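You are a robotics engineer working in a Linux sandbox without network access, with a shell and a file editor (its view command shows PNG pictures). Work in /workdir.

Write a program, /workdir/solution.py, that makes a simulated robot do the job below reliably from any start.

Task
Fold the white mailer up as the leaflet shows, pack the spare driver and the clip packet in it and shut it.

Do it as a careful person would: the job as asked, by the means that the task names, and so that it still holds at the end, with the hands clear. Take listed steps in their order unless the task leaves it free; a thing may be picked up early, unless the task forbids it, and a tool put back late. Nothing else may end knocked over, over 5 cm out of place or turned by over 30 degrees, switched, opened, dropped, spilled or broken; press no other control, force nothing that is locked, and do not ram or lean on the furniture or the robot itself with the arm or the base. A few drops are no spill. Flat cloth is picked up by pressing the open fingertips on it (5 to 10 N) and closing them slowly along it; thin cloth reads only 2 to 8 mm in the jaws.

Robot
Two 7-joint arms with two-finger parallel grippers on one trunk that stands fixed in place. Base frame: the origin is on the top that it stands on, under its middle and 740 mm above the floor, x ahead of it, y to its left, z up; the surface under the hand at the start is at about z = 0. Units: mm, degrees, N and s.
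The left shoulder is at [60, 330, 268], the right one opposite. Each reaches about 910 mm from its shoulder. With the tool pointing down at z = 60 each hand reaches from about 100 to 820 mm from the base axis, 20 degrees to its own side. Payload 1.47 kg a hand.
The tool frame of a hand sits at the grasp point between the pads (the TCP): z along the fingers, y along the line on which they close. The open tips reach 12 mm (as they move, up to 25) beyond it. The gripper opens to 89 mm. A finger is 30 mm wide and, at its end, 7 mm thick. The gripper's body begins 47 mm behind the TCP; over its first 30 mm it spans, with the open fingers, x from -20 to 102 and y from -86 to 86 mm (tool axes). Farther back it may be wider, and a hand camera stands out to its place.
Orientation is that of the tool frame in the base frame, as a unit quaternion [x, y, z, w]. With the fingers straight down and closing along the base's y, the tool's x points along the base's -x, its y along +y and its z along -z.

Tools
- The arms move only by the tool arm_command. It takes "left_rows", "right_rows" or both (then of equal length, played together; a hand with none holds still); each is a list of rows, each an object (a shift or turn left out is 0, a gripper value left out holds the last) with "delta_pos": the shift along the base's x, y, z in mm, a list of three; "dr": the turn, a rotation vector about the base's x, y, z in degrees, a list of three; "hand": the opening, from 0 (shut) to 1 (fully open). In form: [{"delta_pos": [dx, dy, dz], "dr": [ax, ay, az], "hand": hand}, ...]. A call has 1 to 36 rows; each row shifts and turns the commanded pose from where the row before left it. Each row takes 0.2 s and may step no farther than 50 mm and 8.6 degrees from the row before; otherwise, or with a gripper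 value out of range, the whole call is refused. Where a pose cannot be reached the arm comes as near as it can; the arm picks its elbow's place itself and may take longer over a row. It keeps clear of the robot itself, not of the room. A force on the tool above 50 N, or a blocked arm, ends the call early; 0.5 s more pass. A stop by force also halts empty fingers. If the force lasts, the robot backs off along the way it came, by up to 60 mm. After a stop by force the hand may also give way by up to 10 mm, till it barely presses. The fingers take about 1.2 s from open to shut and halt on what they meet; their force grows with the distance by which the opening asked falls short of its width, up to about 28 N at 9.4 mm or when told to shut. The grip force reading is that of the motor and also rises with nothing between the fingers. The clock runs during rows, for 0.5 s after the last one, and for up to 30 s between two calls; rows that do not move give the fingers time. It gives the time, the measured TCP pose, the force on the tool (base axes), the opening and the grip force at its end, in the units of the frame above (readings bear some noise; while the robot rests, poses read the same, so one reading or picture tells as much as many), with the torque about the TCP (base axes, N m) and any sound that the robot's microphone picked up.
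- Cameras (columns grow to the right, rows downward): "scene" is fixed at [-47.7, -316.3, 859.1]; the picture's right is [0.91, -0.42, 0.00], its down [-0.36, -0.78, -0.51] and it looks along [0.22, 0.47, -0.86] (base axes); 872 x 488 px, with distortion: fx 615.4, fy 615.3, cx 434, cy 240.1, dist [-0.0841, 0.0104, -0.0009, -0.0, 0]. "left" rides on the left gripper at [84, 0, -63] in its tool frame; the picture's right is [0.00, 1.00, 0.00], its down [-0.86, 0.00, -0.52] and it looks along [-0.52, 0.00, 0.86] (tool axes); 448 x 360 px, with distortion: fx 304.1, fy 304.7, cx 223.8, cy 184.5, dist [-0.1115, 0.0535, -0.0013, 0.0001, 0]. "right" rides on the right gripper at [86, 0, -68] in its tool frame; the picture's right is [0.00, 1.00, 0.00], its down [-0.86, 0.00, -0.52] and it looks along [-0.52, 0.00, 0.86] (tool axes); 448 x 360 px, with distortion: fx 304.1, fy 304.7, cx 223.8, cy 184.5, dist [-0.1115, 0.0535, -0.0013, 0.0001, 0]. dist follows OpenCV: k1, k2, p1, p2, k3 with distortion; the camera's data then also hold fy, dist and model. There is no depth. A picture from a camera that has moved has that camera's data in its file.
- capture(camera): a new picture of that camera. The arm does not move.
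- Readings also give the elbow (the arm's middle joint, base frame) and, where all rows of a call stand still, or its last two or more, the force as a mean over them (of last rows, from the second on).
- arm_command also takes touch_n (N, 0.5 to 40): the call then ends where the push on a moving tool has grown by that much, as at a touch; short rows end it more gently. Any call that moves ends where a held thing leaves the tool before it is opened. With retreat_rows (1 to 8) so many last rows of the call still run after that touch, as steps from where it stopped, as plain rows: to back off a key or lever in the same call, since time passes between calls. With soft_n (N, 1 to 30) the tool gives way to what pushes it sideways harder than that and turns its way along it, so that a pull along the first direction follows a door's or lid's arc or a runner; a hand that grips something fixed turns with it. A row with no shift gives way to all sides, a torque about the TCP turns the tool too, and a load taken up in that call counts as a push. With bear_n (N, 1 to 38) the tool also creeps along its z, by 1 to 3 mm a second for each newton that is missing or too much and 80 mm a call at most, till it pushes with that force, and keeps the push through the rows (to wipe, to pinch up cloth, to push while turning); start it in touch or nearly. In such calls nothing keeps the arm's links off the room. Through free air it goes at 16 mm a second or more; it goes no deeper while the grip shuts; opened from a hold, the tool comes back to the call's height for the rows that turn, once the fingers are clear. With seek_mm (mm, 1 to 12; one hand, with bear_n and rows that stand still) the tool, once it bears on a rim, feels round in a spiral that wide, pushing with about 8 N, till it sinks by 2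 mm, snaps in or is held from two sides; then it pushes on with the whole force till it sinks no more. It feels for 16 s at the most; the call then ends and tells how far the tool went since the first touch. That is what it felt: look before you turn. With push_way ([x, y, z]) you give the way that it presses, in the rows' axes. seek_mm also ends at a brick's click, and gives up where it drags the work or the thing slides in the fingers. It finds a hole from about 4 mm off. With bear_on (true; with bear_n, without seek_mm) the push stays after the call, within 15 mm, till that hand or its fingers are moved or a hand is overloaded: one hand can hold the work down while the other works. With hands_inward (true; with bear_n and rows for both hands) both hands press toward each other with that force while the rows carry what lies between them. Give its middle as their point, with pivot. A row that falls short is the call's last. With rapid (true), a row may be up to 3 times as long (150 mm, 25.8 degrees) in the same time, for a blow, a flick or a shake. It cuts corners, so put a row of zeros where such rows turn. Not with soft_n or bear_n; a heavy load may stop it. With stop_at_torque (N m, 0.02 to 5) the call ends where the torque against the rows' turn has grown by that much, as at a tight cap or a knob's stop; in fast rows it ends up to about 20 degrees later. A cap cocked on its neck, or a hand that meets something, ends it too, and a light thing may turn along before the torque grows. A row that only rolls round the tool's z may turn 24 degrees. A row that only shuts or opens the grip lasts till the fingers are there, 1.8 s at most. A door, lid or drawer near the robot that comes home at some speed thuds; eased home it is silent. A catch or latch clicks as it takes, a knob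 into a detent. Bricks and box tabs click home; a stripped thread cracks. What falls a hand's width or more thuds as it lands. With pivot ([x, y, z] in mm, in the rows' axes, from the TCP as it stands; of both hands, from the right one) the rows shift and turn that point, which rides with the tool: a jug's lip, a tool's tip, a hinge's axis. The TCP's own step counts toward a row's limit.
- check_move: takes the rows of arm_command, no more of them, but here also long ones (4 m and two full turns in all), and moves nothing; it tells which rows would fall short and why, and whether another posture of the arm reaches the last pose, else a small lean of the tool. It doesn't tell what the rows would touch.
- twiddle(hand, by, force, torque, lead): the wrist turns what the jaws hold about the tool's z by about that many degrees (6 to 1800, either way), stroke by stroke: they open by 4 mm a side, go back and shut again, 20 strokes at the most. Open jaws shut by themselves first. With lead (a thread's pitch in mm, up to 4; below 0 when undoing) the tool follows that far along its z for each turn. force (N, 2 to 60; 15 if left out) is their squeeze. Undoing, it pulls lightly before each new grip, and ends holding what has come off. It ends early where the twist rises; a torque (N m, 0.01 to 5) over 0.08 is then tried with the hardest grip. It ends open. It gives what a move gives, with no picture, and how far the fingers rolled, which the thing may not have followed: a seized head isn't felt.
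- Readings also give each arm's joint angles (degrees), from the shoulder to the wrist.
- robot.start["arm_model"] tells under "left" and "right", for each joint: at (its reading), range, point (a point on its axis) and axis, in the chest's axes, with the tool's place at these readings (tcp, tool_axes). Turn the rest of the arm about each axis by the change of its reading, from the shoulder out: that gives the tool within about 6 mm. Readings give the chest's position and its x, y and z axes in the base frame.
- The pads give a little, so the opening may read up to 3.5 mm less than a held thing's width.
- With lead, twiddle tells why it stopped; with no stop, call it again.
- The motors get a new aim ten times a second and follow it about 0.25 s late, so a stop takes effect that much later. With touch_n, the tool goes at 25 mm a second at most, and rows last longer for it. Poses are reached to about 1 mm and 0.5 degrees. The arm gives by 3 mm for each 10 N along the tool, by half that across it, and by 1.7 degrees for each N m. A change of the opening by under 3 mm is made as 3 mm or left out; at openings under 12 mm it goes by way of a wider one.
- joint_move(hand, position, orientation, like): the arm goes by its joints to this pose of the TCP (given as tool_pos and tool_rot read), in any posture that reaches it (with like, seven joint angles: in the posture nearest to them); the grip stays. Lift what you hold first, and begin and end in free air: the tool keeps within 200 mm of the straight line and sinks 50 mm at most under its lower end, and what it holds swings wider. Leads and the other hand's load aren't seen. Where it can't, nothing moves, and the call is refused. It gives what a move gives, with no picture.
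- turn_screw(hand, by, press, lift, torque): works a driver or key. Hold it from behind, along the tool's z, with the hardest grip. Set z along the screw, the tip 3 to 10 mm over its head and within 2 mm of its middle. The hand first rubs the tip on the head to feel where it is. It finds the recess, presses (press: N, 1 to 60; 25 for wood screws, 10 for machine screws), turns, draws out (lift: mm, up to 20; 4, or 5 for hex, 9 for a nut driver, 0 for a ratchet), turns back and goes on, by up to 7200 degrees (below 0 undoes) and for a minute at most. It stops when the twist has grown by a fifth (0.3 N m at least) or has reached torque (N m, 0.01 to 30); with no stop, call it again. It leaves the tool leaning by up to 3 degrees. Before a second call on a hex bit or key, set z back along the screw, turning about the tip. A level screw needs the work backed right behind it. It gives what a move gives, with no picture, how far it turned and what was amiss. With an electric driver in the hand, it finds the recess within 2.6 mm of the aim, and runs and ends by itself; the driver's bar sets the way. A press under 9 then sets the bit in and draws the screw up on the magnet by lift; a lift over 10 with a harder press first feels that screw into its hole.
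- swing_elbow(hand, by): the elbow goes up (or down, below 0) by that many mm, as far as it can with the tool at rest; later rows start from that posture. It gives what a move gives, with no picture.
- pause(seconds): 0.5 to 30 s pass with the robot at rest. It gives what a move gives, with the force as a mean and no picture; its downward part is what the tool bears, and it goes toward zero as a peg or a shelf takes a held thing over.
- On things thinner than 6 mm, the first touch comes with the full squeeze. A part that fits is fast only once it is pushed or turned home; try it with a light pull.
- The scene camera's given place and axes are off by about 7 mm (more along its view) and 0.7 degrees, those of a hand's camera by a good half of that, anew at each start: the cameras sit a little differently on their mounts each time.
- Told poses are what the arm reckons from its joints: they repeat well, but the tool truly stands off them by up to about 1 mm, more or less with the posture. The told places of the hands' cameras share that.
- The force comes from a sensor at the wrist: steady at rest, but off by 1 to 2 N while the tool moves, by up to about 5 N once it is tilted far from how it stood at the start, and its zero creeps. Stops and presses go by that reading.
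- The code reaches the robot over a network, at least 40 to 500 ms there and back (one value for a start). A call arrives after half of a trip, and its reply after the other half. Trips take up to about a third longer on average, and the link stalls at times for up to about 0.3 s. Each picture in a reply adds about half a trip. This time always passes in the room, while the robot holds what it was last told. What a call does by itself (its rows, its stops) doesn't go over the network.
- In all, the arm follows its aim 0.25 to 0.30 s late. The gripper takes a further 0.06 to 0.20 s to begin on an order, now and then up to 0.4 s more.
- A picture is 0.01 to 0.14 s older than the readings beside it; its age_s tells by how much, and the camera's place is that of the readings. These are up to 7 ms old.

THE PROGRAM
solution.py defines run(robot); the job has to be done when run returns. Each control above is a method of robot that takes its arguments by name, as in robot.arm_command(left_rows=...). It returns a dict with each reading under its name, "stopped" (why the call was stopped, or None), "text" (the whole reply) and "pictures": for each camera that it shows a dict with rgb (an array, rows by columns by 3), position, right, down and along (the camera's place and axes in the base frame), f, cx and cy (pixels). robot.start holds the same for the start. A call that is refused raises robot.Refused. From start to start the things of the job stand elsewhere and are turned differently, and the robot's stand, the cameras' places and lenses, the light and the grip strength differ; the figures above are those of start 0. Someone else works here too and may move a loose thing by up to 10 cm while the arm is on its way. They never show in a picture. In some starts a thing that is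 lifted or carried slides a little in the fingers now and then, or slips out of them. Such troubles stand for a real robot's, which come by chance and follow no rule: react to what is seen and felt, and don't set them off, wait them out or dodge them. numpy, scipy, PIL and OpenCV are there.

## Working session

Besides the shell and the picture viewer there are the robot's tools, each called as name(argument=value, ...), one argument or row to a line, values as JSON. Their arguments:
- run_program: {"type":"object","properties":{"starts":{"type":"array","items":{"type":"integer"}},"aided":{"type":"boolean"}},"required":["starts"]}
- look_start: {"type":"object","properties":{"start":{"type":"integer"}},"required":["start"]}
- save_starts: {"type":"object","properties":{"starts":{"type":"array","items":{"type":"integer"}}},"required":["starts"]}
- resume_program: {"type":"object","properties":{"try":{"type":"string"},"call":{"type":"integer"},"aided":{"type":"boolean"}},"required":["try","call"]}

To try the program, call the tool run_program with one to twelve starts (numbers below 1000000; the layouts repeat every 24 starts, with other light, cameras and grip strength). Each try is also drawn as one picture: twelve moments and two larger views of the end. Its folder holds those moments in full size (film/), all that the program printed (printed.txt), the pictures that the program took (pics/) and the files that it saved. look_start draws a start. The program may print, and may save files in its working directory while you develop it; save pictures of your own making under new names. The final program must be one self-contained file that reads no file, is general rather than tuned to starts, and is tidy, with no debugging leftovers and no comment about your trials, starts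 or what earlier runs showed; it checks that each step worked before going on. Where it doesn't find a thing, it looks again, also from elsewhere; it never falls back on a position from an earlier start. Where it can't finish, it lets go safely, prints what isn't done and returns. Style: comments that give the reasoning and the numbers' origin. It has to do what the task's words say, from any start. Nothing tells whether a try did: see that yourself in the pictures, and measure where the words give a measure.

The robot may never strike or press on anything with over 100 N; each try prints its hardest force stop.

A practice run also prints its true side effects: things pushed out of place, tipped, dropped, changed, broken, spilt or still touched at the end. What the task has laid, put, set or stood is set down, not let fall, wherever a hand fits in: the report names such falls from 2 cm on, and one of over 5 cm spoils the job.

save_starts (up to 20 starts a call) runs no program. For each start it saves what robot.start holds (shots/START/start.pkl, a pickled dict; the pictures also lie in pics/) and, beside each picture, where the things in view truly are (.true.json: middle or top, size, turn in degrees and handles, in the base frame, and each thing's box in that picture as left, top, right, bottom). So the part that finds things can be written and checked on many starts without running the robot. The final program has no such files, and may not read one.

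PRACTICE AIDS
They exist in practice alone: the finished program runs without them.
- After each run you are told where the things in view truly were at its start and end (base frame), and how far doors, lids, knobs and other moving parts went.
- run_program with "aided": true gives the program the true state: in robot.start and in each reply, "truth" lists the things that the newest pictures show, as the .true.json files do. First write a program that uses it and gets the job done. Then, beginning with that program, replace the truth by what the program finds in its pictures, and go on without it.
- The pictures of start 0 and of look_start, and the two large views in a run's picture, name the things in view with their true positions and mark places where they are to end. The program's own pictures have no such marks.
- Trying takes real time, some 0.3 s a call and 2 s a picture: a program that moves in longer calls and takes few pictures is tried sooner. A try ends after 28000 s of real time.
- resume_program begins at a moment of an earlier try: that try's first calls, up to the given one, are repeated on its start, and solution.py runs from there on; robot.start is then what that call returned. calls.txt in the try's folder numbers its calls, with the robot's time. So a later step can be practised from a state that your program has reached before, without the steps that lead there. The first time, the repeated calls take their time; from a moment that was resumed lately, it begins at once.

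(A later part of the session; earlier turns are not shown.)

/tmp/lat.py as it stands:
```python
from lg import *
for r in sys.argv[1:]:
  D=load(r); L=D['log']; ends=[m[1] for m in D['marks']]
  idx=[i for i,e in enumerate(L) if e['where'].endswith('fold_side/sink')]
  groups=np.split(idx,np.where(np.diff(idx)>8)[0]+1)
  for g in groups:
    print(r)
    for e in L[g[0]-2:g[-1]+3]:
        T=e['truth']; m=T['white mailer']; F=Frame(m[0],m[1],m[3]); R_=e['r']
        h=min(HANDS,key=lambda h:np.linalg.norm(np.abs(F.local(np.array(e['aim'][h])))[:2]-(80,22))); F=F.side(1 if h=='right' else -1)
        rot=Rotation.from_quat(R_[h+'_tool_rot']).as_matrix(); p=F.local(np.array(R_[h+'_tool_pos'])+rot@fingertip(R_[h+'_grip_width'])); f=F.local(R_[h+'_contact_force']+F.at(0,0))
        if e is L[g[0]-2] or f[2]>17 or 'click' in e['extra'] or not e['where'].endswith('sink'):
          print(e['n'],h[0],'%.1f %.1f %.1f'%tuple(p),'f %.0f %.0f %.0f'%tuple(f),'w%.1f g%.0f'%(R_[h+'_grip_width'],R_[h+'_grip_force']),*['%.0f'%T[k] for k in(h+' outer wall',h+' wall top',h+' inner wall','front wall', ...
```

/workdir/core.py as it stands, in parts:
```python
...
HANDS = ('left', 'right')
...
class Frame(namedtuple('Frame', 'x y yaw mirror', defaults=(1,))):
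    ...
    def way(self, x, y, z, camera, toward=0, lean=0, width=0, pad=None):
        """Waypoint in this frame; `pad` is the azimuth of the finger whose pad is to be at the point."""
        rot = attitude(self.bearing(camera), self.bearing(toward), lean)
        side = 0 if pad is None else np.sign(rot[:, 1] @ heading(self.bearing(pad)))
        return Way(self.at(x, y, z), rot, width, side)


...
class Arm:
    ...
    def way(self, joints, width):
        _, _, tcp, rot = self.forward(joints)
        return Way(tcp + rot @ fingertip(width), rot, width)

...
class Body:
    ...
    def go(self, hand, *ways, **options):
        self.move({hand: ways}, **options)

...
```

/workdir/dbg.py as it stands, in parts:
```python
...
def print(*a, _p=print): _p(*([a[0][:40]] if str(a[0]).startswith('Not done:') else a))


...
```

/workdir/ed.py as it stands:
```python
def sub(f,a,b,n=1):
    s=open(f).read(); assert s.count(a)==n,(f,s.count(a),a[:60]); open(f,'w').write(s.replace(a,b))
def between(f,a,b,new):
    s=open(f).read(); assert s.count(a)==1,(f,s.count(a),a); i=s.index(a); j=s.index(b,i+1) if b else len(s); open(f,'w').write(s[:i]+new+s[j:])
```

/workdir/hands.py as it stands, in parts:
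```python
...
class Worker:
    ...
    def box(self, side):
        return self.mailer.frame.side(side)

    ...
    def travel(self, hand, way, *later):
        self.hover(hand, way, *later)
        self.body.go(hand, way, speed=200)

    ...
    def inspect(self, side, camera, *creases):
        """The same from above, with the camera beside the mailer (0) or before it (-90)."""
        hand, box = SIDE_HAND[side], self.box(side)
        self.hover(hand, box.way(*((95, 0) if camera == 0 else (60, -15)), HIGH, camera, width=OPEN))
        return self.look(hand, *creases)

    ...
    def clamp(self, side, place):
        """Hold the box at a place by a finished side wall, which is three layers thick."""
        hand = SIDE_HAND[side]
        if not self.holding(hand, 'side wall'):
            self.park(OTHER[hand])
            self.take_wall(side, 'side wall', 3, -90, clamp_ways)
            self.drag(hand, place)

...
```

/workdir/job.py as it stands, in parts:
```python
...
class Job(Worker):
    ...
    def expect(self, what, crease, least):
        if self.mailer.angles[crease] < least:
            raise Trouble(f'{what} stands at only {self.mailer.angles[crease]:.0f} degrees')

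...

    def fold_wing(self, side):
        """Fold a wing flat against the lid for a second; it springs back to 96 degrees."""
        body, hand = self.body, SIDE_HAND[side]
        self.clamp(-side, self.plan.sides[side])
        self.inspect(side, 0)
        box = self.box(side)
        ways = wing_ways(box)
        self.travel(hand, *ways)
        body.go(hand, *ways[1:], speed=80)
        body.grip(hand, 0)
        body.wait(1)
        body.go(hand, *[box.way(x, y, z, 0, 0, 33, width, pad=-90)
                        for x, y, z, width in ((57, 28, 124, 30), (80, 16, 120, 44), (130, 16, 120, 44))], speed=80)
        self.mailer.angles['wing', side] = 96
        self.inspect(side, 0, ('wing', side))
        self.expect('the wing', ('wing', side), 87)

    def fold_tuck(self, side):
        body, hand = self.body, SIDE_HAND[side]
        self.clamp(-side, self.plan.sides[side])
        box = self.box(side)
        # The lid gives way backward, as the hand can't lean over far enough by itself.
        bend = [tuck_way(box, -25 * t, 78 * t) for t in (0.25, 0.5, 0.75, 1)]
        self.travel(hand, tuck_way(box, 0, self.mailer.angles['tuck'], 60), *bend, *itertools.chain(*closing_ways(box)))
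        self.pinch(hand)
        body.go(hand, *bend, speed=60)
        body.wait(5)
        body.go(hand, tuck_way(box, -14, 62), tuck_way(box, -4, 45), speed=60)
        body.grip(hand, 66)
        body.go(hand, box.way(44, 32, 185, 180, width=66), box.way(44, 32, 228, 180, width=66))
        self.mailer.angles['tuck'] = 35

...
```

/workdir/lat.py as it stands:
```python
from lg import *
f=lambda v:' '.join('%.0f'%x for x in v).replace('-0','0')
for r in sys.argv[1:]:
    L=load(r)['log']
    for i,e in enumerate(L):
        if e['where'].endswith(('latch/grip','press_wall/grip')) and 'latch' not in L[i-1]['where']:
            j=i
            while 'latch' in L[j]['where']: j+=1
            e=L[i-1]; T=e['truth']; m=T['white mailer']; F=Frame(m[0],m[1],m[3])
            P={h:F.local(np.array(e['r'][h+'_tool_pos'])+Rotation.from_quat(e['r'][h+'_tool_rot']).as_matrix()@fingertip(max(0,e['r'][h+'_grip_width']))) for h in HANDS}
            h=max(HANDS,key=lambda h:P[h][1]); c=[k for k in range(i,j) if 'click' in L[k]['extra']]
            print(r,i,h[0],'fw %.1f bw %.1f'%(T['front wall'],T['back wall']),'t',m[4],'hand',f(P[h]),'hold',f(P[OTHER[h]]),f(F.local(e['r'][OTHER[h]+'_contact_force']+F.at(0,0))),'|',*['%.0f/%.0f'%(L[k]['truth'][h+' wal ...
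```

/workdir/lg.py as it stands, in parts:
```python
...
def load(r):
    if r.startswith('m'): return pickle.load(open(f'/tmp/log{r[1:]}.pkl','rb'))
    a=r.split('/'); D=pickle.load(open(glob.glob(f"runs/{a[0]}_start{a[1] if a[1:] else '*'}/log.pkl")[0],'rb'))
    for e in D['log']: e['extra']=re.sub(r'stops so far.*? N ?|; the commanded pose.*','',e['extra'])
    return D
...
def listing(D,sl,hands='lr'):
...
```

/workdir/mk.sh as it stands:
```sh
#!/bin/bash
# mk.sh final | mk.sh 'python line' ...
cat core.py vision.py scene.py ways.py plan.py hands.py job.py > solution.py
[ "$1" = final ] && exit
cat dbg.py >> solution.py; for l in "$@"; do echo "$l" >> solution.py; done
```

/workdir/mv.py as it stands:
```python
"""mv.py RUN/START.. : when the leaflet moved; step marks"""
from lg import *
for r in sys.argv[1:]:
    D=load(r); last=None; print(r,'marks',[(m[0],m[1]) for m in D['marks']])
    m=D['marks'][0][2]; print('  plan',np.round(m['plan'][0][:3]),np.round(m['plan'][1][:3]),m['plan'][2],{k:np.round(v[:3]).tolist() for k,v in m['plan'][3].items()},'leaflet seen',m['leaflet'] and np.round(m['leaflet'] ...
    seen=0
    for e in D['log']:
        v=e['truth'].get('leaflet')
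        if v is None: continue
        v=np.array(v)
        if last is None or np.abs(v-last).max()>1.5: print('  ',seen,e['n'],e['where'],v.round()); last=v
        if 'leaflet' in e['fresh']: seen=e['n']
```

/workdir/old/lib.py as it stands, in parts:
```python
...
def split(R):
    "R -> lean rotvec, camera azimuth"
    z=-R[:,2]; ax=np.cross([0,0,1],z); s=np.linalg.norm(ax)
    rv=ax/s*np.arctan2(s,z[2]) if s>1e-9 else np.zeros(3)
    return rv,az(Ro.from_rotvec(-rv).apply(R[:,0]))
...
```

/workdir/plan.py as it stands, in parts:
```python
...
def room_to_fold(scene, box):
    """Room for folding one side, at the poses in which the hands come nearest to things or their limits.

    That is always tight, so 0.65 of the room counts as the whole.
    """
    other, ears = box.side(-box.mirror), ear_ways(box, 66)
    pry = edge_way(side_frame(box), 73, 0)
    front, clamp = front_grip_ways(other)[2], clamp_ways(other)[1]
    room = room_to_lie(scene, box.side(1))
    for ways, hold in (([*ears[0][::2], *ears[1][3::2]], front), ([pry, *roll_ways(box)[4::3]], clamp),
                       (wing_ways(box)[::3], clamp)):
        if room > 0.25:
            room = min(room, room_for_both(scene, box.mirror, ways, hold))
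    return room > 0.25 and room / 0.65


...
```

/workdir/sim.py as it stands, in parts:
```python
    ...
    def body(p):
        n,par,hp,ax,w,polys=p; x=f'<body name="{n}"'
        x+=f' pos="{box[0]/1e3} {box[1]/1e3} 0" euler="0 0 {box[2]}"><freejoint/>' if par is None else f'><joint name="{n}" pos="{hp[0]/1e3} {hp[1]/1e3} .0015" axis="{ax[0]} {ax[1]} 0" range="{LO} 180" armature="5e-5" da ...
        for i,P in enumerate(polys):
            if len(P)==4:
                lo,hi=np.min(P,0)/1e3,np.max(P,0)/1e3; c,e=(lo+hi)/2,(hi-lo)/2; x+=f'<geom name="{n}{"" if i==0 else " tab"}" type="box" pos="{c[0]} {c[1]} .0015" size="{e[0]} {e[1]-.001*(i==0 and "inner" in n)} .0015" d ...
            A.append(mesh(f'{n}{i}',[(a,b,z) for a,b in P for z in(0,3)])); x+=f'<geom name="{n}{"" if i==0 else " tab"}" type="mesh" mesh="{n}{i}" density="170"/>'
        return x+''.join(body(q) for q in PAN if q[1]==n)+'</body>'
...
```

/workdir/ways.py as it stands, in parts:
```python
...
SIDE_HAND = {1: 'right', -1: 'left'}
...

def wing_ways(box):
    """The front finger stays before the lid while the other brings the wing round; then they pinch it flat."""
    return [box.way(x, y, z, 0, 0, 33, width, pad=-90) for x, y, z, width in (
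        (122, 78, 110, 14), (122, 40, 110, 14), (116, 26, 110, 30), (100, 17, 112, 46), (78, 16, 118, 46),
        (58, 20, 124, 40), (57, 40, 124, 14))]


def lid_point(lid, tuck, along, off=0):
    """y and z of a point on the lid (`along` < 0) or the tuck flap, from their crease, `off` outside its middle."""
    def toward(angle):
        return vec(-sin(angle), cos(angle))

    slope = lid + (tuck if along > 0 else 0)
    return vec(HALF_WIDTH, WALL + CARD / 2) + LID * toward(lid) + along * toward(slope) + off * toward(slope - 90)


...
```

```bash
cd /workdir && export OMP_NUM_THREADS=1 OPENBLAS_NUM_THREADS=1 PYTHONPATH=$PYTHONPATH:. && R=$(ls -d runs/064_* | sed 's#runs/##; s#_start#/#'); python lat.py $R | awk '{if($1!=l)print; l=$1}' | cut -c1-150; python mv.py $R | grep -v marks | grep -v plan | cut -c1-120; cat > fm.py <<'EOF'
from lg import *
for r in sys.argv[1:]:
    L=[e for e in load(r)['log'] if 'left_tool_pos' in e['r']]
    print(r,'max',max((round(np.linalg.norm(e['r'][h+'_contact_force'])),e['where'][-16:]) for e in L for h in HANDS),'tilt',max((e['truth']['white mailer'][4],e['n']) for e in L),[(e['n'],e['where'].split('/')[-2:],e['extra'][:40]) for e in L if e['extra'].strip() and 'click' not in e['extra'] and 'set_down' not in e['where']][:5])
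EOF
python fm.py $R | cut -c1-300
```

```text
064/152 275 r fw 89.1 bw 85.7 t 0 hand 78 22 31 hold -80 1 19 1 -1 5 | 45/127 51/124 58/121 95/86 click 6/24 f17 sink
064/153 289 l fw 88.5 bw 85.7 t 0 hand -78 21 31 hold 80 1 19 -1 0 6 | 43/128 56/122 60/120 95/86 click 6/21 f19 sink
064/154 294 l fw 90.1 bw 86.3 t 0 hand -77 23 31 hold 81 1 18 0 0 7 | 45/127 57/122 60/119 95/86 click 6/21 f19 sink
064/155 296 r fw 87.7 bw 87.7 t 0 hand 77 23 33 hold -80 1 18 -1 -1 1 | 43/128 55/123 60/120 95/86 click 7/20 f22 sink
064/156 289 l fw 88.6 bw 86.1 t 0 hand -76 20 35 hold 80 2 18 0 0 6 | 86/80 86/80 84/83 95/86 click 8/32 f10 sink
064/157 278 r fw 89.0 bw 87.0 t 0 hand 78 20 31 hold -80 1 18 1 0 5 | 44/128 56/122 60/119 95/86 click 6/21 f18 sink
064/158 298 l fw 88.9 bw 84.2 t 0 hand -77 23 32 hold 81 1 19 0 0 7 | 41/128 56/122 60/119 95/86 click 8/28 f20 sink
064/159 273 l fw 89.6 bw 86.2 t 0 hand -76 22 31 hold 80 2 18 -1 0 5 | 40/129 53/124 59/120 94/86 click 6/21 f18 sink
   0 1 attempt/survey/rise [509. -15. 133. -89.   0.]
   0 1 attempt/survey/rise [481. 115. 133. -83.   0.]
   0 1 attempt/survey/rise [524. 220. 133. -85.   0.]
   0 1 attempt/survey/rise [505. -90. 133. -92.   0.]
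   0 1 attempt/survey/rise [488. 310. 133. -75.   0.]
   0 1 attempt/survey/rise [ 524. -144.  133.  -93.    0.]
   0 1 attempt/survey/rise [412. 272. 133. -77.   0.]
   0 1 attempt/survey/rise [516. 185. 133. -96.   0.]
064/152 max (41, '/press_wall/sink') tilt (3, 107) [(176, ['hover', 'rise'], 'stopped in row 3 (right hand): the held '), (285, ['press_wall', 'sink'], 'stopped in row 1 (right hand): the held '), (286, ['press_wall', 'sink'], 'stopped in row 1 (right hand): the held '), (287, ['press_wall', 'sink']
064/153 max (46, '/press_wall/wait') tilt (3, 127) [(193, ['hover', 'rise'], 'stopped in row 3 (left hand): the held t')]
064/154 max (41, '/press_wall/wait') tilt (3, 129) [(196, ['hover', 'rise'], 'stopped in row 3 (left hand): the held t')]
064/155 max (40, '/press_wall/sink') tilt (3, 126) [(194, ['hover', 'rise'], 'stopped in row 3 (right hand): the held ')]
064/156 max (43, '/press_wall/wait') tilt (4, 105) [(178, ['hover', 'rise'], 'stopped in row 3 (left hand): the held t')]
064/157 max (42, '/press_wall/wait') tilt (3, 106) [(176, ['hover', 'rise'], 'stopped in row 3 (right hand): the held ')]
064/158 max (39, '/press_wall/wait') tilt (4, 254) [(196, ['hover', 'rise'], 'stopped in row 3 (left hand): the held t')]
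064/159 max (43, '/press_wall/wait') tilt (3, 109) [(175, ['hover', 'rise'], 'stopped in row 3 (left hand): the held t')]
```

```bash
cd /workdir && cat s17.py | cut -c1-220; cat q.py | cut -c1-220; cat runs/059_start41/printed.txt | head -4 | cut -c1-200; python - <<'EOF'
import json,glob
T={}
for f in glob.glob('shots/17/pics/*.true.json'):
    for t in json.load(open(f))['things']: T[t['name']]=t
for n in ('white mailer','spare driver','clip packet','leaflet'): print(n,T.get(n,{}).get('centre'),T.get(n,{}).get('yaw'))
import pickle
s=pickle.load(open('shots/17/start.pkl','rb')); print(s['arm_model']['left']['range'])
EOF
```

```text
import sys; __name__='x'
exec(open('why.py').read())
S=mkscene(17); S.leaflet.frame=Frame(-320,-298,87); S.table=np.array([[-1,0,-440],[1,0,-255],[0,-1,-850],[0,1,-380]],float); S.ahead=900
_cl=Scene.clearance
Scene.clearance=lambda s,b,o:min(_cl(s,b,o),(b[:,0]-b[:,3]).min()+440)
SIDE_HAND.update({1:'left',-1:'right'})
exec(open('p.py').read())
from lg import load
B=Body(R)
def st(e):
    B.reading=e['r']; m=e['truth']['white mailer']; return Frame(m[0],m[1],m[3])
def nearest(a,b):
    d=cdist(a[:,:3],b[:,:3])-a[:,3:]-b[:,3]; i,j=np.unravel_index(d.argmin(),d.shape); return round(d.min()),int(i),int(j)
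0 #24 39s (122 -175 127)
Could not find the things: there is no room to fold the mailer.
0 #44 90s (122 -175 127)
Could not find the things: there is no room to fold the mailer.
white mailer [122.0, -175.0, 2.0] 127.0
spare driver [185.0, -573.0, 11.0] -94.0
clip packet [37.0, 135.0, 9.0] 83.0
leaflet None None
[[-175.0, 175.0], [-116.0, 118.0], [-175.0, 175.0], [-3.0, 181.0], [-175.0, 175.0], [-95.0, 178.0], [-175.0, 175.0]]
```

View /workdir/shots/17/pics/000_scene.png

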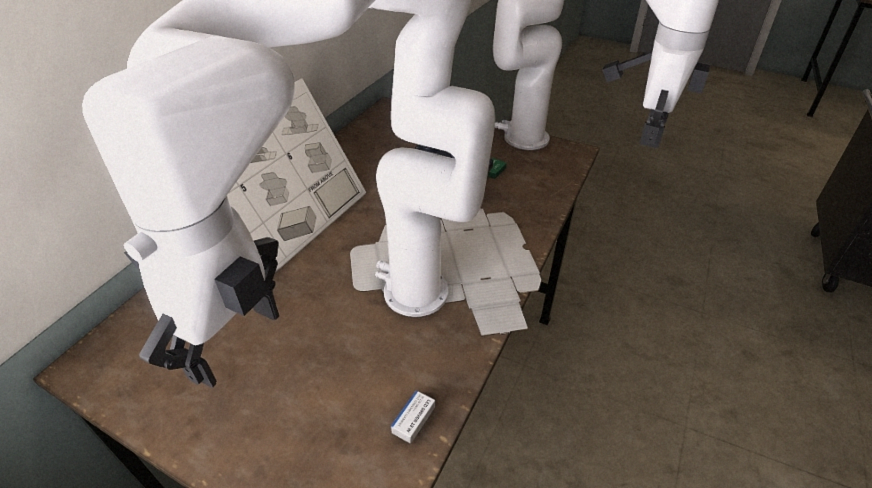

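```bash
cd /workdir && export OMP_NUM_THREADS=1 OPENBLAS_NUM_THREADS=1 PYTHONPATH=$PYTHONPATH:. && cat > wg.py <<'EOF'
from lg import *
for r in sys.argv[1:]:
    L=[e for e in load(r)['log'] if 'left_tool_pos' in e['r']]
    for h in HANDS:
        o=[]; last=0; t0=None
        for e in L:
            v=e['truth'].get(h+' lid wing',0)
            if v>20 and (abs(v-last)>0.6 or v>160):
                t0=t0 or e['r']['time']; o.append('%s@%.1f:%.0f'%(e['where'].split('/')[1][5:8]+'.'+e['where'].split('/')[-1][:2],e['r']['time']-t0,v)); last=v
        print(r,h[0],*o)
EOF
python wg.py $(ls -d runs/064_* | sed 's#runs/##; s#_start#/#') 061/58 | cut -c1-200
```

```text
064/152 l win.fo@0.0:158 win.gr@1.2:172 win.wa@2.8:172 win.fo@5.9:96
064/152 r win.fo@0.0:157 win.gr@5.6:172 win.wa@7.2:172 win.fo@9.9:102
064/153 l win.fo@0.0:159 win.gr@1.2:172 win.wa@2.8:172 win.fo@5.7:96
064/153 r win.fo@0.0:162 win.gr@1.2:172 win.wa@2.8:172 win.fo@5.7:96 lid.sh@52.9:95
064/154 l win.fo@0.0:163 win.gr@1.5:172 win.wa@3.1:172 win.fo@6.0:96 lid.sh@105.7:95
064/154 r win.fo@0.0:160 win.gr@1.7:172 win.wa@3.3:172 win.fo@6.2:97 lid.sh@53.8:96
064/155 l win.fo@0.0:161 win.gr@1.2:172 win.wa@2.8:172 win.fo@5.7:96
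064/155 r win.fo@0.0:160 win.gr@5.7:172 win.wa@7.3:172 win.fo@10.1:102
064/156 l win.fo@0.0:160 win.gr@1.7:172 win.wa@3.3:172 win.fo@6.1:97 lid.sh@104.0:96
064/156 r win.fo@0.0:158 win.gr@1.4:172 win.wa@3.0:172 win.fo@5.9:96 lid.sh@53.2:96
064/157 l win.fo@0.0:158 win.gr@1.7:172 win.wa@3.4:172 win.fo@6.5:97 lid.sh@52.7:96
064/157 r win.fo@0.0:160 win.gr@1.7:172 win.wa@3.4:172 win.fo@6.3:97 lid.sh@105.2:96
064/158 l win.fo@0.0:160 win.gr@1.5:172 win.wa@3.4:172 win.fo@6.3:97 lid.sh@127.5:96
064/158 r win.fo@0.0:159 win.gr@1.5:172 win.wa@3.4:172 win.fo@7.1:97 lid.sh@60.0:96
064/159 l win.fo@0.0:161 win.gr@1.0:172 win.wa@2.7:172 win.fo@5.5:96
064/159 r win.fo@0.0:157 win.gr@4.8:172 win.wa@6.3:172 win.fo@9.1:101
061/58 l win.fo@0.0:157 win.gr@6.0:172 win.wa@8.0:172 win.fo@11.1:102
061/58 r win.fo@0.0:160 win.gr@6.0:172 win.wa@7.9:172 win.fo@11.1:102
```

```bash
cd /workdir && export OMP_NUM_THREADS=1 OPENBLAS_NUM_THREADS=1 PYTHONPATH=$PYTHONPATH:. && python - <<'EOF' | cut -c1-220
from lg import *
np.set_printoptions(precision=1,suppress=True,linewidth=200)
for r in ('064/152','061/58'):
    L=[e for e in load(r)['log'] if 'left_tool_pos' in e['r']]
    for i,e in enumerate(L):
        if e['where'].endswith('fold_wing/grip'):
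            h=max(HANDS,key=lambda h:e['r'][h+'_tool_pos'][2])
            for x in L[i-1:i+2]: print(r,x['n'],h[0],x['r']['time'],x['r'][h+'_grip_width'],x['r'][h+'_grip_force'],np.array(x['r'][h+'_joint angles']),np.array(x['r'][h+'_contact_force']),x['extra'])
    print([(e['n'],e['where'].split('/')[-2],round(e['r']['time']-L[i-1]['r']['time'],1)) for i,e in enumerate(L) if e['where'].endswith('/grip') and e['r']['time']-L[i-1]['r']['time']>3.5])
EOF
```

```text
064/152 472 r 842.1 14.7 0.6 [ 31.2 -13.4   4.3 152.1  55.6  33.7  80.3] [ 0.4 -0.4  0.5] 
064/152 473 r 847.7 6.9 6.3 [ 31.1 -13.4   4.3 152.   55.4  33.8  80.3] [1.6 0.4 0.3] 
064/152 474 r 849.3 6.9 5.8 [ 31.1 -13.4   4.3 152.   55.4  33.8  80.3] [1.4 0.2 0.3] 
064/152 498 l 897.1 14.5 0.7 [ 31.1 -13.    4.3 151.6  55.6  34.2  79.6] [-1.1  0.5  0. ] 
064/152 499 l 898.3 6.9 24.5 [ 31.  -13.    4.3 151.6  55.8  34.1  79.6] [ 0.   0.4 -0.3] 
064/152 500 l 899.9 6.9 24.4 [ 31.  -13.    4.3 151.6  55.7  34.1  79.6] [ 0.2  0.5 -0.1] 
[(26, 'hover', 14.5), (473, 'fold_wing', 5.6)]
061/58 443 l 962.0 14.4 1.1 [ 31.3 -13.8   4.6 152.5  56.3  33.3  80. ] [ 0.3  0.8 -0.8] 
061/58 444 l 968.0 6.8 9.8 [ 31.3 -13.9   4.7 152.7  56.4  33.   80.1] [ 2.4  1.7 -1.1] 
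061/58 445 l 970.0 6.8 9.9 [ 31.3 -13.9   4.7 152.6  56.4  33.   80.1] [ 2.1  1.6 -1.1] 
061/58 469 r 1026.1 12.3 1.9 [ 31.2 -14.1   4.8 152.7  56.   33.1  80.8] [-0.2 -1.  -0.5] 
061/58 470 r 1032.1 6.5 11.8 [ 31.2 -14.    4.7 152.7  56.   33.1  80.4] [ 1.2 -0.8 -0.8] 
061/58 471 r 1034.0 6.5 12.2 [ 31.2 -14.    4.7 152.7  56.   33.2  80.4] [ 1.1 -0.9 -0.6] 
[(25, 'hover', 15.4), (202, 'hover', 3.6), (230, 'hover', 3.8), (444, 'fold_wing', 6.0), (470, 'fold_wing', 6.0)]
```

```bash
cd /workdir && export PYTHONPATH=$PYTHONPATH:. && python - <<'EOF'
from ed import *
between('ways.py','def wing_ways(box):','def lid_point','''def wing_ways(box):
    """The front finger stays before the lid while the other brings the wing round; they pinch it flat and leave.

    The longer a crease is held, the less it springs back. Seven rows leave the wing at 93 degrees, so that it just
    clears the side wall.
    """
    return [box.way(x, y, z, 0, 0, 33, width, pad=-90) for x, y, z, width in (
        (122, 78, 110, 14), (122, 40, 110, 14), (116, 26, 110, 30), (100, 17, 112, 46), (78, 16, 118, 46),
        (58, 20, 124, 40), (57, 40, 124, 14), *[(57, 46, 124, 2)] * 7,
        (57, 28, 124, 30), (80, 16, 120, 44), (130, 16, 120, 44))]


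''')
sub('plan.py','wing_ways(box)[::3]','wing_ways(box)[:7:3]')
between('job.py','    def fold_wing(self, side):','    def fold_tuck','''    def fold_wing(self, side):
        hand, wing = SIDE_HAND[side], ('wing', side)
        self.clamp(-side, self.plan.sides[side])
        self.inspect(side, 0)
        ways = wing_ways(self.box(side))
        self.travel(hand, *ways)
        self.body.go(hand, *ways[1:], speed=80)
        self.mailer.angles[wing] = 93
        self.inspect(side, 0, wing)
        self.expect('the wing', wing, 85)

''')
EOF
./mk.sh ATTEMPTS=5
```

```text
(no output)
```

run_program(
  starts=[160,162,163,164,165,166,167,169],
  aided=true,
)

```text
start 160: the program ran to its end; ended at 921 s after 480 calls; force stops 0; side effects: none; picture: runs/065_start160/film.png
truly, at the start (base frame, mm): white mailer middle [177.0, -19.0, 2.0], turned -71.0 degrees; spare driver middle [233.0, 309.0, 11.0], turned 16.0 degrees; white mailer inside top [181.0, -18.0, 3.0], turned -71.0 degrees; clip packet middle [277.0, -317.0, 9.0], turned -105.0 degrees; white mailer left lid wing middle [295.0, 123.0, 2.0], turned to 0.0 degrees (shut 90.0, open 0.0); leaflet middle [545.0, -7.0, 133.0], turned -90.0 degrees; white mailer tuck flap middle [398.0, 59.0, 2.0], turned to -0.0 degrees (shut 90.0, open 0.0); white mailer lid middle [327.0, 34.0, 2.0], turned to -0.0 degrees (shut 90.0, open 0.0); white mailer left back ear middle [218.0, 103.0, 2.0], turned to 0.0 degrees (shut 90.0, open 0.0); white mailer right lid wing middle [358.0, -56.0, 2.0], turned to 0.0 degrees (shut 90.0, open 0.0); white mailer right back ear middle [285.0, -89.0, 2.0], turned to 0.0 degrees (shut 90.0, open 0.0); white mailer back wall middle [253.0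, 8.0, 2.0], turned to -0.0 degrees (shut 90.0, open 0.0); white mailer right outer wall middle [215.0, -128.0, 2.0], turned to -0.0 degrees (shut 90.0, open 0.0); white mailer left outer wall middle [138.0, 89.0, 2.0], turned to -0.0 degrees (shut 90.0, open 0.0); white mailer left wall top middle [127.0, 122.0, 2.0], turned to -0.0 degrees (shut 90.0, open 0.0); white mailer left inner wall middle [116.0, 154.0, 2.0], turned to -0.0 degrees (shut 90.0, open 0.0)
truly, at the end (base frame, mm): 
truly, parts that move: white mailer left lid wing turns from 90 (shut) to 0 (open) degrees: 0 at the start, -1.4 to 93 on the way, 92.8 at the end; white mailer tuck flap turns from 90 (shut) to 0 (open) degrees: -0 at the start, -33.7 to 123 on the way, 88.1 at the end; white mailer lid turns from 90 (shut) to 0 (open) degrees: -0 at the start, -13.1 to 91.5 on the way, 91.5 at the end; white mailer left back ear turns from 90 (shut) to 0 (open) degrees: 0 at the start, -2.5 to 152.9 on the way, 89.4 at the end; white mailer right lid wing turns from 90 (shut) to 0 (open) degrees: 0 at the start, -1.4 to 92.6 on the way, 92.3 at the end; white mailer right back ear turns from 90 (shut) to 0 (open) degrees: 0 at the start, -1.3 to 151 on the way, 89.4 at the end; white mailer back wall turns from 90 (shut) to 0 (open) degrees: -0 at the start, -0 to 136.4 on the way, 91.2 at the end; white mailer right outer wall turns from 90 (shut) to 0 (open) degrees: -0 at the start, -0.1 to 90.5 on the way, 89.6 at the end
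The mailer is packed and shut.
end #480 921s (299 -19 -88) bw=91 fw=89 lbe=89 lfe=89 liw=91 llw=93 low=90 lwt=89 l=92 rbe=89 rfe=89 riw=91 rlw=92 row=90 rwt=88 tf=88 1619

start 162: the program ran to its end; ended at 1003 s after 514 calls; force stops 0; side effects: none; picture: runs/065_start162/film.png
truly, at the start (base frame, mm): white mailer middle [21.0, 174.0, 2.0], turned -107.0 degrees; spare driver middle [150.0, 465.0, 11.0], turned 75.0 degrees; white mailer inside top [25.0, 173.0, 3.0], turned -107.0 degrees; clip packet middle [187.0, -109.0, 9.0], turned 120.0 degrees; leaflet middle [425.0, 259.0, 133.0], turned -92.0 degrees; white mailer tuck flap middle [246.0, 107.0, 2.0], turned to -0.0 degrees (shut 90.0, open 0.0); white mailer lid middle [174.0, 129.0, 2.0], turned to -0.0 degrees (shut 90.0, open 0.0)
truly, at the end (base frame, mm): white mailer middle [262.0, -3.0, 2.0], turned -82.0 degrees; spare driver middle [262.0, 31.0, 14.0], turned -174.0 degrees; white mailer inside top [266.0, -2.0, 3.0], turned -82.0 degrees; clip packet middle [270.0, -28.0, 12.0], turned -173.0 degrees; leaflet middle [426.0, 260.0, 133.0], turned -91.0 degrees
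truly, parts that move: white mailer tuck flap turns from 90 (shut) to 0 (open) degrees: -0 at the start, -33.8 to 119.4 on the way, 88.1 at the end; white mailer lid turns from 90 (shut) to 0 (open) degrees: -0 at the start, -13.7 to 91.5 on the way, 91.5 at the end; white mailer left inner wall turns from 90 (shut) to 0 (open) degrees: -0 at the start, -0 to 126.1 on the way, 91.7 at the end; white mailer right lid wing turns from 90 (shut) to 0 (open) degrees: 0 at the start, -1.5 to 93.6 on the way, 93.4 at the end; white mailer back wall turns from 90 (shut) to 0 (open) degrees: -0 at the start, -0 to 136.2 on the way, 91.2 at the end; white mailer right inner wall turns from 90 (shut) to 0 (open) degrees: -0 at the start, -0 to 128.8 on the way, 88.9 at the end; white mailer right back ear turns from 90 (shut) to 0 (open) degrees: 0 at the start, -2.2 to 152 on the way, 89.4 at the end; white mailer left lid wing turns from 90 (shut) to 0 (open) degrees: 0 at the start, -1.5 to 93.1 on the way, 92.7 at the end
The mailer is packed and shut.
end #514 1003s (262 -3 -82) bw=91 fw=89 lbe=89 lfe=89 liw=92 llw=93 low=90 lwt=88 l=92 rbe=89 rfe=89 riw=89 rlw=93 row=90 rwt=90 tf=88 1718

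start 163: the program ran to its end; ended at 882 s after 484 calls; force stops 1, the hardest at 50 N; side effects: none; picture: runs/065_start163/film.png
truly, at the start (base frame, mm): white mailer middle [74.0, 164.0, 2.0], turned -90.0 degrees; spare driver middle [60.0, 615.0, 11.0], turned 146.0 degrees; clip packet middle [160.0, -75.0, 9.0], turned 74.0 degrees; leaflet middle [507.0, 162.0, 133.0], turned -81.0 degrees; white mailer tuck flap middle [309.0, 163.0, 2.0], turned to -0.0 degrees (shut 90.0, open 0.0); white mailer right lid wing middle [233.0, 68.0, 2.0], turned to 0.0 degrees (shut 90.0, open 0.0); white mailer lid middle [234.0, 163.0, 2.0], turned to -0.0 degrees (shut 90.0, open 0.0); white mailer left lid wing middle [234.0, 258.0, 2.0], turned to 0.0 degrees (shut 90.0, open 0.0); white mailer right back ear middle [152.0, 63.0, 2.0], turned to 0.0 degrees (shut 90.0, open 0.0); white mailer back wall middle [155.0, 164.0, 2.0], turned to -0.0 degrees (shut 90.0, open 0.0); white mailer left back ear middle [154.0, 265.0, 2.0], turned to 0.0 degrees (shut 90.0, open 0.0)
truly, at the end (base frame, mm): white mailer middle [297.0, 19.0, 2.0], turned -91.0 degrees; spare driver middle [302.0, 50.0, 14.0], turned 179.0 degrees; white mailer inside top [301.0, 19.0, 3.0], turned -91.0 degrees; clip packet middle [299.0, -9.0, 12.0], turned 179.0 degrees
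truly, parts that move: white mailer tuck flap turns from 90 (shut) to 0 (open) degrees: -0 at the start, -33.8 to 120.3 on the way, 88.1 at the end; white mailer right lid wing turns from 90 (shut) to 0 (open) degrees: 0 at the start, -1.4 to 93.2 on the way, 93.1 at the end; white mailer lid turns from 90 (shut) to 0 (open) degrees: -0 at the start, -13.6 to 91.5 on the way, 91.5 at the end; white mailer left lid wing turns from 90 (shut) to 0 (open) degrees: 0 at the start, -1.4 to 93.5 on the way, 93.2 at the end; white mailer right back ear turns from 90 (shut) to 0 (open) degrees: 0 at the start, -2.2 to 152 on the way, 89.4 at the end; white mailer back wall turns from 90 (shut) to 0 (open) degrees: -0 at the start, -0 to 136.2 on the way, 91.2 at the end; white mailer left back ear turns from 90 (shut) to 0 (open) degrees: 0 at the start, -1.3 to 151 on the way, 89.4 at the end; white mailer left inner wall turns from 90 (shut) to 0 (open) degrees: -0 at the start, -0 to 126 on the way, 90.7 at the end
The mailer is packed and shut.
end #484 882s (297 19 -91) bw=91 fw=89 lbe=89 lfe=89 liw=91 llw=93 low=90 lwt=88 l=92 rbe=89 rfe=89 riw=89 rlw=93 row=90 rwt=91 tf=88 1522

start 164: the program ran to its end; ended at 992 s after 515 calls; force stops 0; side effects: none; picture: runs/065_start164/film.png
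truly, at the start (base frame, mm): white mailer middle [52.0, -164.0, 2.0], turned -118.0 degrees; spare driver middle [144.0, 97.0, 11.0], turned -56.0 degrees; white mailer inside top [55.0, -166.0, 3.0], turned -118.0 degrees; clip packet middle [193.0, -480.0, 9.0], turned 120.0 degrees; leaflet middle [495.0, -171.0, 133.0], turned -92.0 degrees; white mailer left lid wing middle [236.0, -154.0, 2.0], turned to 0.0 degrees (shut 90.0, open 0.0); white mailer tuck flap middle [259.0, -273.0, 2.0], turned to -0.0 degrees (shut 90.0, open 0.0); white mailer left back ear middle [169.0, -111.0, 2.0], turned to 0.0 degrees (shut 90.0, open 0.0); white mailer lid middle [193.0, -238.0, 2.0], turned to -0.0 degrees (shut 90.0, open 0.0); white mailer left inner wall middle [137.0, -1.0, 2.0], turned to -0.0 degrees (shut 90.0, open 0.0); white mailer left wall top middle [121.0, -31.0, 2.0], turned to -0.0 degrees (shut 90.0, open 0.0); white mailer left outer wall middle [105.0, -62.0, 2.0], turned to -0.0 degrees (shut 90.0, open 0.0); white mailer back wall middle [123.0, -202.0, 2.0], turned to -0.0 degrees (shut 90.0, open 0.0)
truly, at the end (base frame, mm): 
truly, parts that move: white mailer left lid wing turns from 90 (shut) to 0 (open) degrees: 0 at the start, -1.5 to 92.7 on the way, 92.5 at the end; white mailer tuck flap turns from 90 (shut) to 0 (open) degrees: -0 at the start, -34.7 to 119.4 on the way, 88.1 at the end; white mailer left back ear turns from 90 (shut) to 0 (open) degrees: 0 at the start, -1.2 to 125.8 on the way, 89.4 at the end; white mailer lid turns from 90 (shut) to 0 (open) degrees: -0 at the start, -13.3 to 91.5 on the way, 91.5 at the end; white mailer left inner wall turns from 90 (shut) to 0 (open) degrees: -0 at the start,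 -0 to 127 on the way, 88.7 at the end; white mailer left wall top turns from 90 (shut) to 0 (open) degrees: -0 at the start, -1.8 to 94.6 on the way, 90.7 at the end; white mailer left outer wall turns from 90 (shut) to 0 (open) degrees: -0 at the start, -0 to 90.5 on the way, 89.6 at the end; white mailer back wall turns from 90 (shut) to 0 (open) degrees: -0 at the start, -0.1 to 136.6 on the way, 91.2 at the end
refused after 77 it found no way there; nothing moved
The mailer is packed and shut.
end #514 992s (297 -19 -88) bw=91 fw=89 lbe=89 lfe=89 liw=89 llw=92 low=90 lwt=91 l=92 rbe=89 rfe=89 riw=91 rlw=93 row=90 rwt=89 tf=88 1667

start 165: the program ran to its end; ended at 949 s after 526 calls; force stops 0; side effects: none; picture: runs/065_start165/film.png
truly, at the start (base frame, mm): white mailer middle [136.0, 177.0, 2.0], turned -37.0 degrees; spare driver middle [139.0, 619.0, 11.0], turned -29.0 degrees; white mailer inside top [139.0, 180.0, 3.0], turned -37.0 degrees; clip packet middle [276.0, -118.0, 9.0], turned 162.0 degrees; leaflet middle [503.0, 222.0, 133.0], turned -83.0 degrees; white mailer right inner wall middle [283.0, 66.0, 2.0], turned to -0.0 degrees (shut 90.0, open 0.0); white mailer right wall top middle [256.0, 87.0, 2.0], turned to -0.0 degrees (shut 90.0, open 0.0); white mailer right outer wall middle [228.0, 108.0, 2.0], turned to -0.0 degrees (shut 90.0, open 0.0); white mailer right back ear middle [265.0, 179.0, 2.0], turned to 0.0 degrees (shut 90.0, open 0.0); white mailer right lid wing middle [308.0, 247.0, 2.0], turned to 0.0 degrees (shut 90.0, open 0.0); white mailer right front ear middle [169.0, 53.0, 2.0], turned to -0.0 degrees (shut 90.0, open 0.0)
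truly, at the end (base frame, mm): white mailer middle [298.0, 19.0, 2.0], turned -92.0 degrees; spare driver middle [302.0, 51.0, 14.0], turned -3.0 degrees; white mailer inside top [302.0, 19.0, 3.0], turned -92.0 degrees; clip packet middle [302.0, -9.0, 12.0], turned 178.0 degrees; leaflet middle [503.0, 222.0, 133.0], turned -83.0 degrees
truly, parts that move: white mailer right inner wall turns from 90 (shut) to 0 (open) degrees: -0 at the start, -0 to 126.3 on the way, 88.5 at the end; white mailer right wall top turns from 90 (shut) to 0 (open) degrees: -0 at the start, -4.7 to 94.6 on the way, 90.8 at the end; white mailer right outer wall turns from 90 (shut) to 0 (open) degrees: -0 at the start, -9 to 90.5 on the way, 89.6 at the end; white mailer right back ear turns from 90 (shut) to 0 (open) degrees: 0 at the start, -2.7 to 151.7 on the way, 89.4 at the end; white mailer right lid wing turns from 90 (shut) to 0 (open) degrees: 0 at the start, -1.3 to 92.9 on the way, 92.7 at the end; white mailer right front ear turns from 90 (shut) to 0 (open) degrees: -0 at the start, -2.5 to 159.4 on the way, 89.4 at the end; white mailer tuck flap turns from 90 (shut) to 0 (open) degrees: -0 at the start, -33.8 to 119.1 on the way, 88.1 at the end; white mailer left lid wing turns from 90 (shut) to 0 (open) degrees: 0 at the start, -1.4 to 93.7 on the way, 93.5 at the end
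The mailer is packed and shut.
end #526 949s (298 19 -92) bw=91 fw=89 lbe=89 lfe=90 liw=90 llw=94 low=90 lwt=89 l=92 rbe=89 rfe=89 riw=88 rlw=93 row=90 rwt=91 tf=88 1565

start 166: the program ran to its end; ended at 935 s after 489 calls; force stops 0; side effects: none; picture: runs/065_start166/film.png
truly, at the start (base frame, mm): white mailer middle [95.0, 155.0, 2.0], turned -104.0 degrees; spare driver middle [300.0, 402.0, 11.0], turned -128.0 degrees; white mailer inside top [99.0, 154.0, 3.0], turned -104.0 degrees; clip packet middle [131.0, -121.0, 9.0], turned 71.0 degrees; leaflet middle [521.0, 241.0, 133.0], turned -96.0 degrees; white mailer tuck flap middle [323.0, 99.0, 2.0], turned to -0.0 degrees (shut 90.0, open 0.0); white mailer left lid wing middle [272.0, 210.0, 2.0], turned to 0.0 degrees (shut 90.0, open 0.0); white mailer left inner wall middle [139.0, 334.0, 2.0], turned to -0.0 degrees (shut 90.0, open 0.0); white mailer left back ear middle [196.0, 235.0, 2.0], turned to 0.0 degrees (shut 90.0, open 0.0); white mailer left wall top middle [131.0, 301.0, 2.0], turned to -0.0 degrees (shut 90.0, open 0.0); white mailer right lid wing middle [227.0, 25.0, 2.0], turned to 0.0 degrees (shut 90.0, open 0.0); white mailer lid middle [250.0, 117.0, 2.0], turned to -0.0 degrees (shut 90.0, open 0.0); white mailer left outer wall middle [123.0, 267.0, 2.0], turned to -0.0 degrees (shut 90.0, open 0.0)
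truly, at the end (base frame, mm): white mailer middle [298.0, 19.0, 2.0], turned -92.0 degrees; spare driver middle [305.0, 53.0, 14.0], turned -4.0 degrees; white mailer inside top [302.0, 19.0, 3.0], turned -92.0 degrees; clip packet middle [300.0, -7.0, 12.0], turned 178.0 degrees; leaflet middle [521.0, 241.0, 133.0], turned -96.0 degrees
truly, parts that move: white mailer tuck flap turns from 90 (shut) to 0 (open) degrees: -0 at the start, -33.6 to 121.4 on the way, 88.1 at the end; white mailer left lid wing turns from 90 (shut) to 0 (open) degrees: 0 at the start, -1.4 to 92.6 on the way, 92.2 at the end; white mailer left inner wall turns from 90 (shut) to 0 (open) degrees: -0 at the start, -0 to 128.2 on the way, 91.4 at the end; white mailer left back ear turns from 90 (shut) to 0 (open) degrees: 0 at the start, -2.3 to 152.2 on the way, 89.4 at the end; white mailer left wall top turns from 90 (shut) to 0 (open) degrees: -0 at the start, -0.4 to 94.8 on the way, 87.9 at the end; white mailer right lid wing turns from 90 (shut) to 0 (open) degrees: 0 at the start, -1.4 to 92.8 on the way, 92.6 at the end; white mailer lid turns from 90 (shut) to 0 (open) degrees: -0 at the start, -14 to 91.5 on the way, 91.5 at the end; white mailer left outer wall turns from 90 (shut) to 0 (open) degrees: -0 at the start, -4.1 to 90.5 on the way, 89.6 at the end
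The mailer is packed and shut.
end #489 935s (298 19 -92) bw=91 fw=89 lbe=89 lfe=89 liw=91 llw=92 low=90 lwt=88 l=92 rbe=89 rfe=89 riw=89 rlw=93 row=90 rwt=90 tf=88 1644

start 167: the program ran to its end; ended at 1034 s after 510 calls; force stops 0; side effects: none; picture: runs/065_start167/film.png
truly, at the start (base frame, mm): white mailer middle [114.0, -165.0, 2.0], turned -89.0 degrees; spare driver middle [198.0, 90.0, 11.0], turned 177.0 degrees; clip packet middle [17.0, -561.0, 9.0], turned 22.0 degrees; leaflet middle [501.0, -257.0, 133.0], turned -92.0 degrees; white mailer tuck flap middle [348.0, -161.0, 2.0], turned to -0.0 degrees (shut 90.0, open 0.0); white mailer left lid wing middle [271.0, -67.0, 2.0], turned to 0.0 degrees (shut 90.0, open 0.0); white mailer lid middle [273.0, -162.0, 2.0], turned to -0.0 degrees (shut 90.0, open 0.0); white mailer right lid wing middle [275.0, -257.0, 2.0], turned to 0.0 degrees (shut 90.0, open 0.0); white mailer left back ear middle [191.0, -62.0, 2.0], turned to 0.0 degrees (shut 90.0, open 0.0); white mailer right back ear middle [195.0, -265.0, 2.0], turned to 0.0 degrees (shut 90.0, open 0.0); white mailer back wall middle [195.0, -164.0, 2.0], turned to -0.0 degrees (shut 90.0, open 0.0); white mailer right inner wall middle [117.0, -349.0, 2.0], turned to -0.0 degrees (shut 90.0, open 0.0); white mailer right wall top middle [117.0, -315.0, 2.0], turned to -0.0 degrees (shut 90.0, open 0.0); white mailer right outer wall middle [116.0, -280.0, 2.0], turned to -0.0 degrees (shut 90.0, open 0.0); white mailer left outer wall middle [112.0, -50.0, 2.0], turned to -0.0 degrees (shut 90.0, open 0.0); white mailer left wall top middle [111.0, -15.0, 2.0], turned to -0.0 degrees (shut 90.0, open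 0.0)
truly, at the end (base frame, mm): leaflet middle [501.0, -257.0, 133.0], turned -92.0 degrees
truly, parts that move: white mailer tuck flap turns from 90 (shut) to 0 (open) degrees: -0 at the start, -32.9 to 121.4 on the way, 88.1 at the end; white mailer left lid wing turns from 90 (shut) to 0 (open) degrees: 0 at the start, -1.4 to 93.5 on the way, 93.2 at the end; white mailer lid turns from 90 (shut) to 0 (open) degrees: -0 at the start, -13.3 to 91.5 on the way, 91.5 at the end; white mailer right lid wing turns from 90 (shut) to 0 (open) degrees: 0 at the start, -1.4 to 93.7 on the way, 93.4 at the end; white mailer left back ear turns from 90 (shut) to 0 (open) degrees: 0 at the start, -2.2 to 151.6 on the way, 89.4 at the end; white mailer right back ear turns from 90 (shut) to 0 (open) degrees: 0 at the start, -1.3 to 152.5 on the way, 89.4 at the end; white mailer back wall turns from 90 (shut) to 0 (open) degrees: -0 at the start, -0.1 to 136.2 on the way, 91.2 at the end; white mailer right inner wall turns from 90 (shut) to 0 (open) degrees: -0 at the start, -0 to 127.8 on the way, 91.1 at the end
8 #378 750s (306 -20 -90) bw=89 fw=90 lbe=89 lfe=89 liw=86 low=90 lwt=94 rbe=89 rfe=89 riw=88 row=90 rwt=91 tf=4
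Could not pack the spare driver: the spare driver has been moved.
The mailer is packed and shut.
end #510 1033s (297 -20 -88) liw=89 llw=93 lwt=90 l=92 riw=91 rlw=93 rwt=88 tf=88 1664

start 169: the program ran to its end; ended at 949 s after 491 calls; force stops 0; side effects: none; picture: runs/065_start169/film.png
truly, at the start (base frame, mm): white mailer middle [65.0, -166.0, 2.0], turned -73.0 degrees; spare driver middle [215.0, 92.0, 11.0], turned -110.0 degrees; white mailer inside top [69.0, -165.0, 3.0], turned -73.0 degrees; clip packet middle [149.0, -590.0, 9.0], turned 127.0 degrees; leaflet middle [499.0, -290.0, 133.0], turned -94.0 degrees; white mailer tuck flap middle [290.0, -98.0, 2.0], turned to -0.0 degrees (shut 90.0, open 0.0); white mailer lid middle [218.0, -120.0, 2.0], turned to -0.0 degrees (shut 90.0, open 0.0); white mailer right lid wing middle [245.0, -211.0, 2.0], turned to 0.0 degrees (shut 90.0, open 0.0); white mailer left lid wing middle [190.0, -29.0, 2.0], turned to 0.0 degrees (shut 90.0, open 0.0); white mailer back wall middle [142.0, -143.0, 2.0], turned to -0.0 degrees (shut 90.0, open 0.0); white mailer right back ear middle [170.0, -240.0, 2.0], turned to 0.0 degrees (shut 90.0, open 0.0); white mailer left back ear middle [111.0, -46.0, 2.0], turned to 0.0 degrees (shut 90.0, open 0.0)
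truly, at the end (base frame, mm): leaflet middle [499.0, -290.0, 133.0], turned -94.0 degrees
truly, parts that move: white mailer tuck flap turns from 90 (shut) to 0 (open) degrees: -0 at the start, -33.3 to 121.5 on the way, 88.1 at the end; white mailer lid turns from 90 (shut) to 0 (open) degrees: -0 at the start, -13.6 to 91.5 on the way, 91.5 at the end; white mailer right lid wing turns from 90 (shut) to 0 (open) degrees: 0 at the start, -1.4 to 93 on the way, 92.8 at the end; white mailer left lid wing turns from 90 (shut) to 0 (open) degrees: 0 at the start, -1.3 to 92.9 on the way, 92.7 at the end; white mailer back wall turns from 90 (shut) to 0 (open) degrees: -0 at the start, -0 to 136.3 on the way, 91.2 at the end; white mailer right back ear turns from 90 (shut) to 0 (open) degrees: 0 at the start, -2.4 to 151.6 on the way, 89.4 at the end; white mailer left back ear turns from 90 (shut) to 0 (open) degrees: 0 at the start, -2.4 to 151.8 on the way, 89.4 at the end; white mailer right inner wall turns from 90 (shut) to 0 (open) degrees: -0 at the start, -0 to 127 on the way, 91.9 at the end
The mailer is packed and shut.
end #491 949s (296 -19 -89) bw=91 fw=89 lbe=89 lfe=89 liw=89 llw=93 low=90 lwt=91 l=92 rbe=89 rfe=89 riw=92 rlw=93 row=90 rwt=87 tf=88 1668
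```

```bash
cd /workdir && export OMP_NUM_THREADS=1 OPENBLAS_NUM_THREADS=1 PYTHONPATH=$PYTHONPATH:. && mkdir -p old/v8 && cp core.py vision.py scene.py ways.py plan.py hands.py job.py dbg.py old/v8/ && R=$(ls -d runs/065_* | sed 's#runs/##; s#_start#/#'); python - $R <<'EOF' | cut -c1-200
from lg import *
print([round(l['got'][1][l['creases'][0]]) for r in sys.argv[1:] for l in load(r)['looks'] if l.get('creases') and l['creases'][0][0]=='wing'])
D=load('065/163'); i=[k for k,e in enumerate(D['log']) if 'force' in e['extra']][0]; listing(D,slice(i-3,i+2))
D=load('065/164'); I=[k for k,e in enumerate(D['log']) if e['where'].endswith(('fold_ears','fold_ears/wait'))]; listing(D,slice(I[len(I)//2],I[-1]+1),'l')
print([(l['n'],[round(l['got'][1][c]) for c in l['creases']]) for l in D['looks'] if len(l.get('creases',()))==3])
EOF
python mv.py 065/162 | tail -n +3 | cut -c1-160; python lf.py 4 065/162 | cut -c1-150 | head -8
```

```text
[92, 91, 93, 93, 93, 92, 91, 91, 94, 92, 92, 92, 93, 93, 96, 92]
34 swing/swing R(485 246 100)f(0 0 0)w42 cp=321 -320 102 0 0 
35 put_down/set_down R(484 245 47)f(0 0 0)w42 cp=320 -319 49 0 0 
36 set_down/touches R(484 245 20)f(0 0 0)w42 cp=320 -320 22 0 0 
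37 R(484 246 7)f(0 0 0)w42 cp=321 -320 9 0 0 stopped in row 6 (right hand): the force on the tool changed by as much as was asked
38 set_down/grip R(484 248 12)f(0 0 0)w72 
250 attempt/fold_ears L(-47 -21 25)f(-1 1 0)w0 lfe=162 
251 fold_ears/wait L(-47 -21 25)f(-1 1 0)w0 
252 attempt/fold_ears L(-137 -30 8)f(0 0 0)w85 lbe=29 liw=26 lwt=0 bw=79 lfe=93 
253 L(-65 7 21)f(-10 0 3)w0 wm=311 -33 2 -99 0 llw=-2 lbe=126 bw=73 fw=91 lfe=105 
254 fold_ears/wait L(-66 7 21)f(-10 1 2)w0 
255 attempt/fold_ears L(-153 12 21)f(-1 0 0)w0 wm=305 -22 2 -90 1 lbe=72 bw=59 fw=89 lfe=93 
[(231, [59, 91, 85]), (259, [59, 93, 85])]
   0 1 attempt/survey/rise [425. 259. 133. -92.   0.]
```

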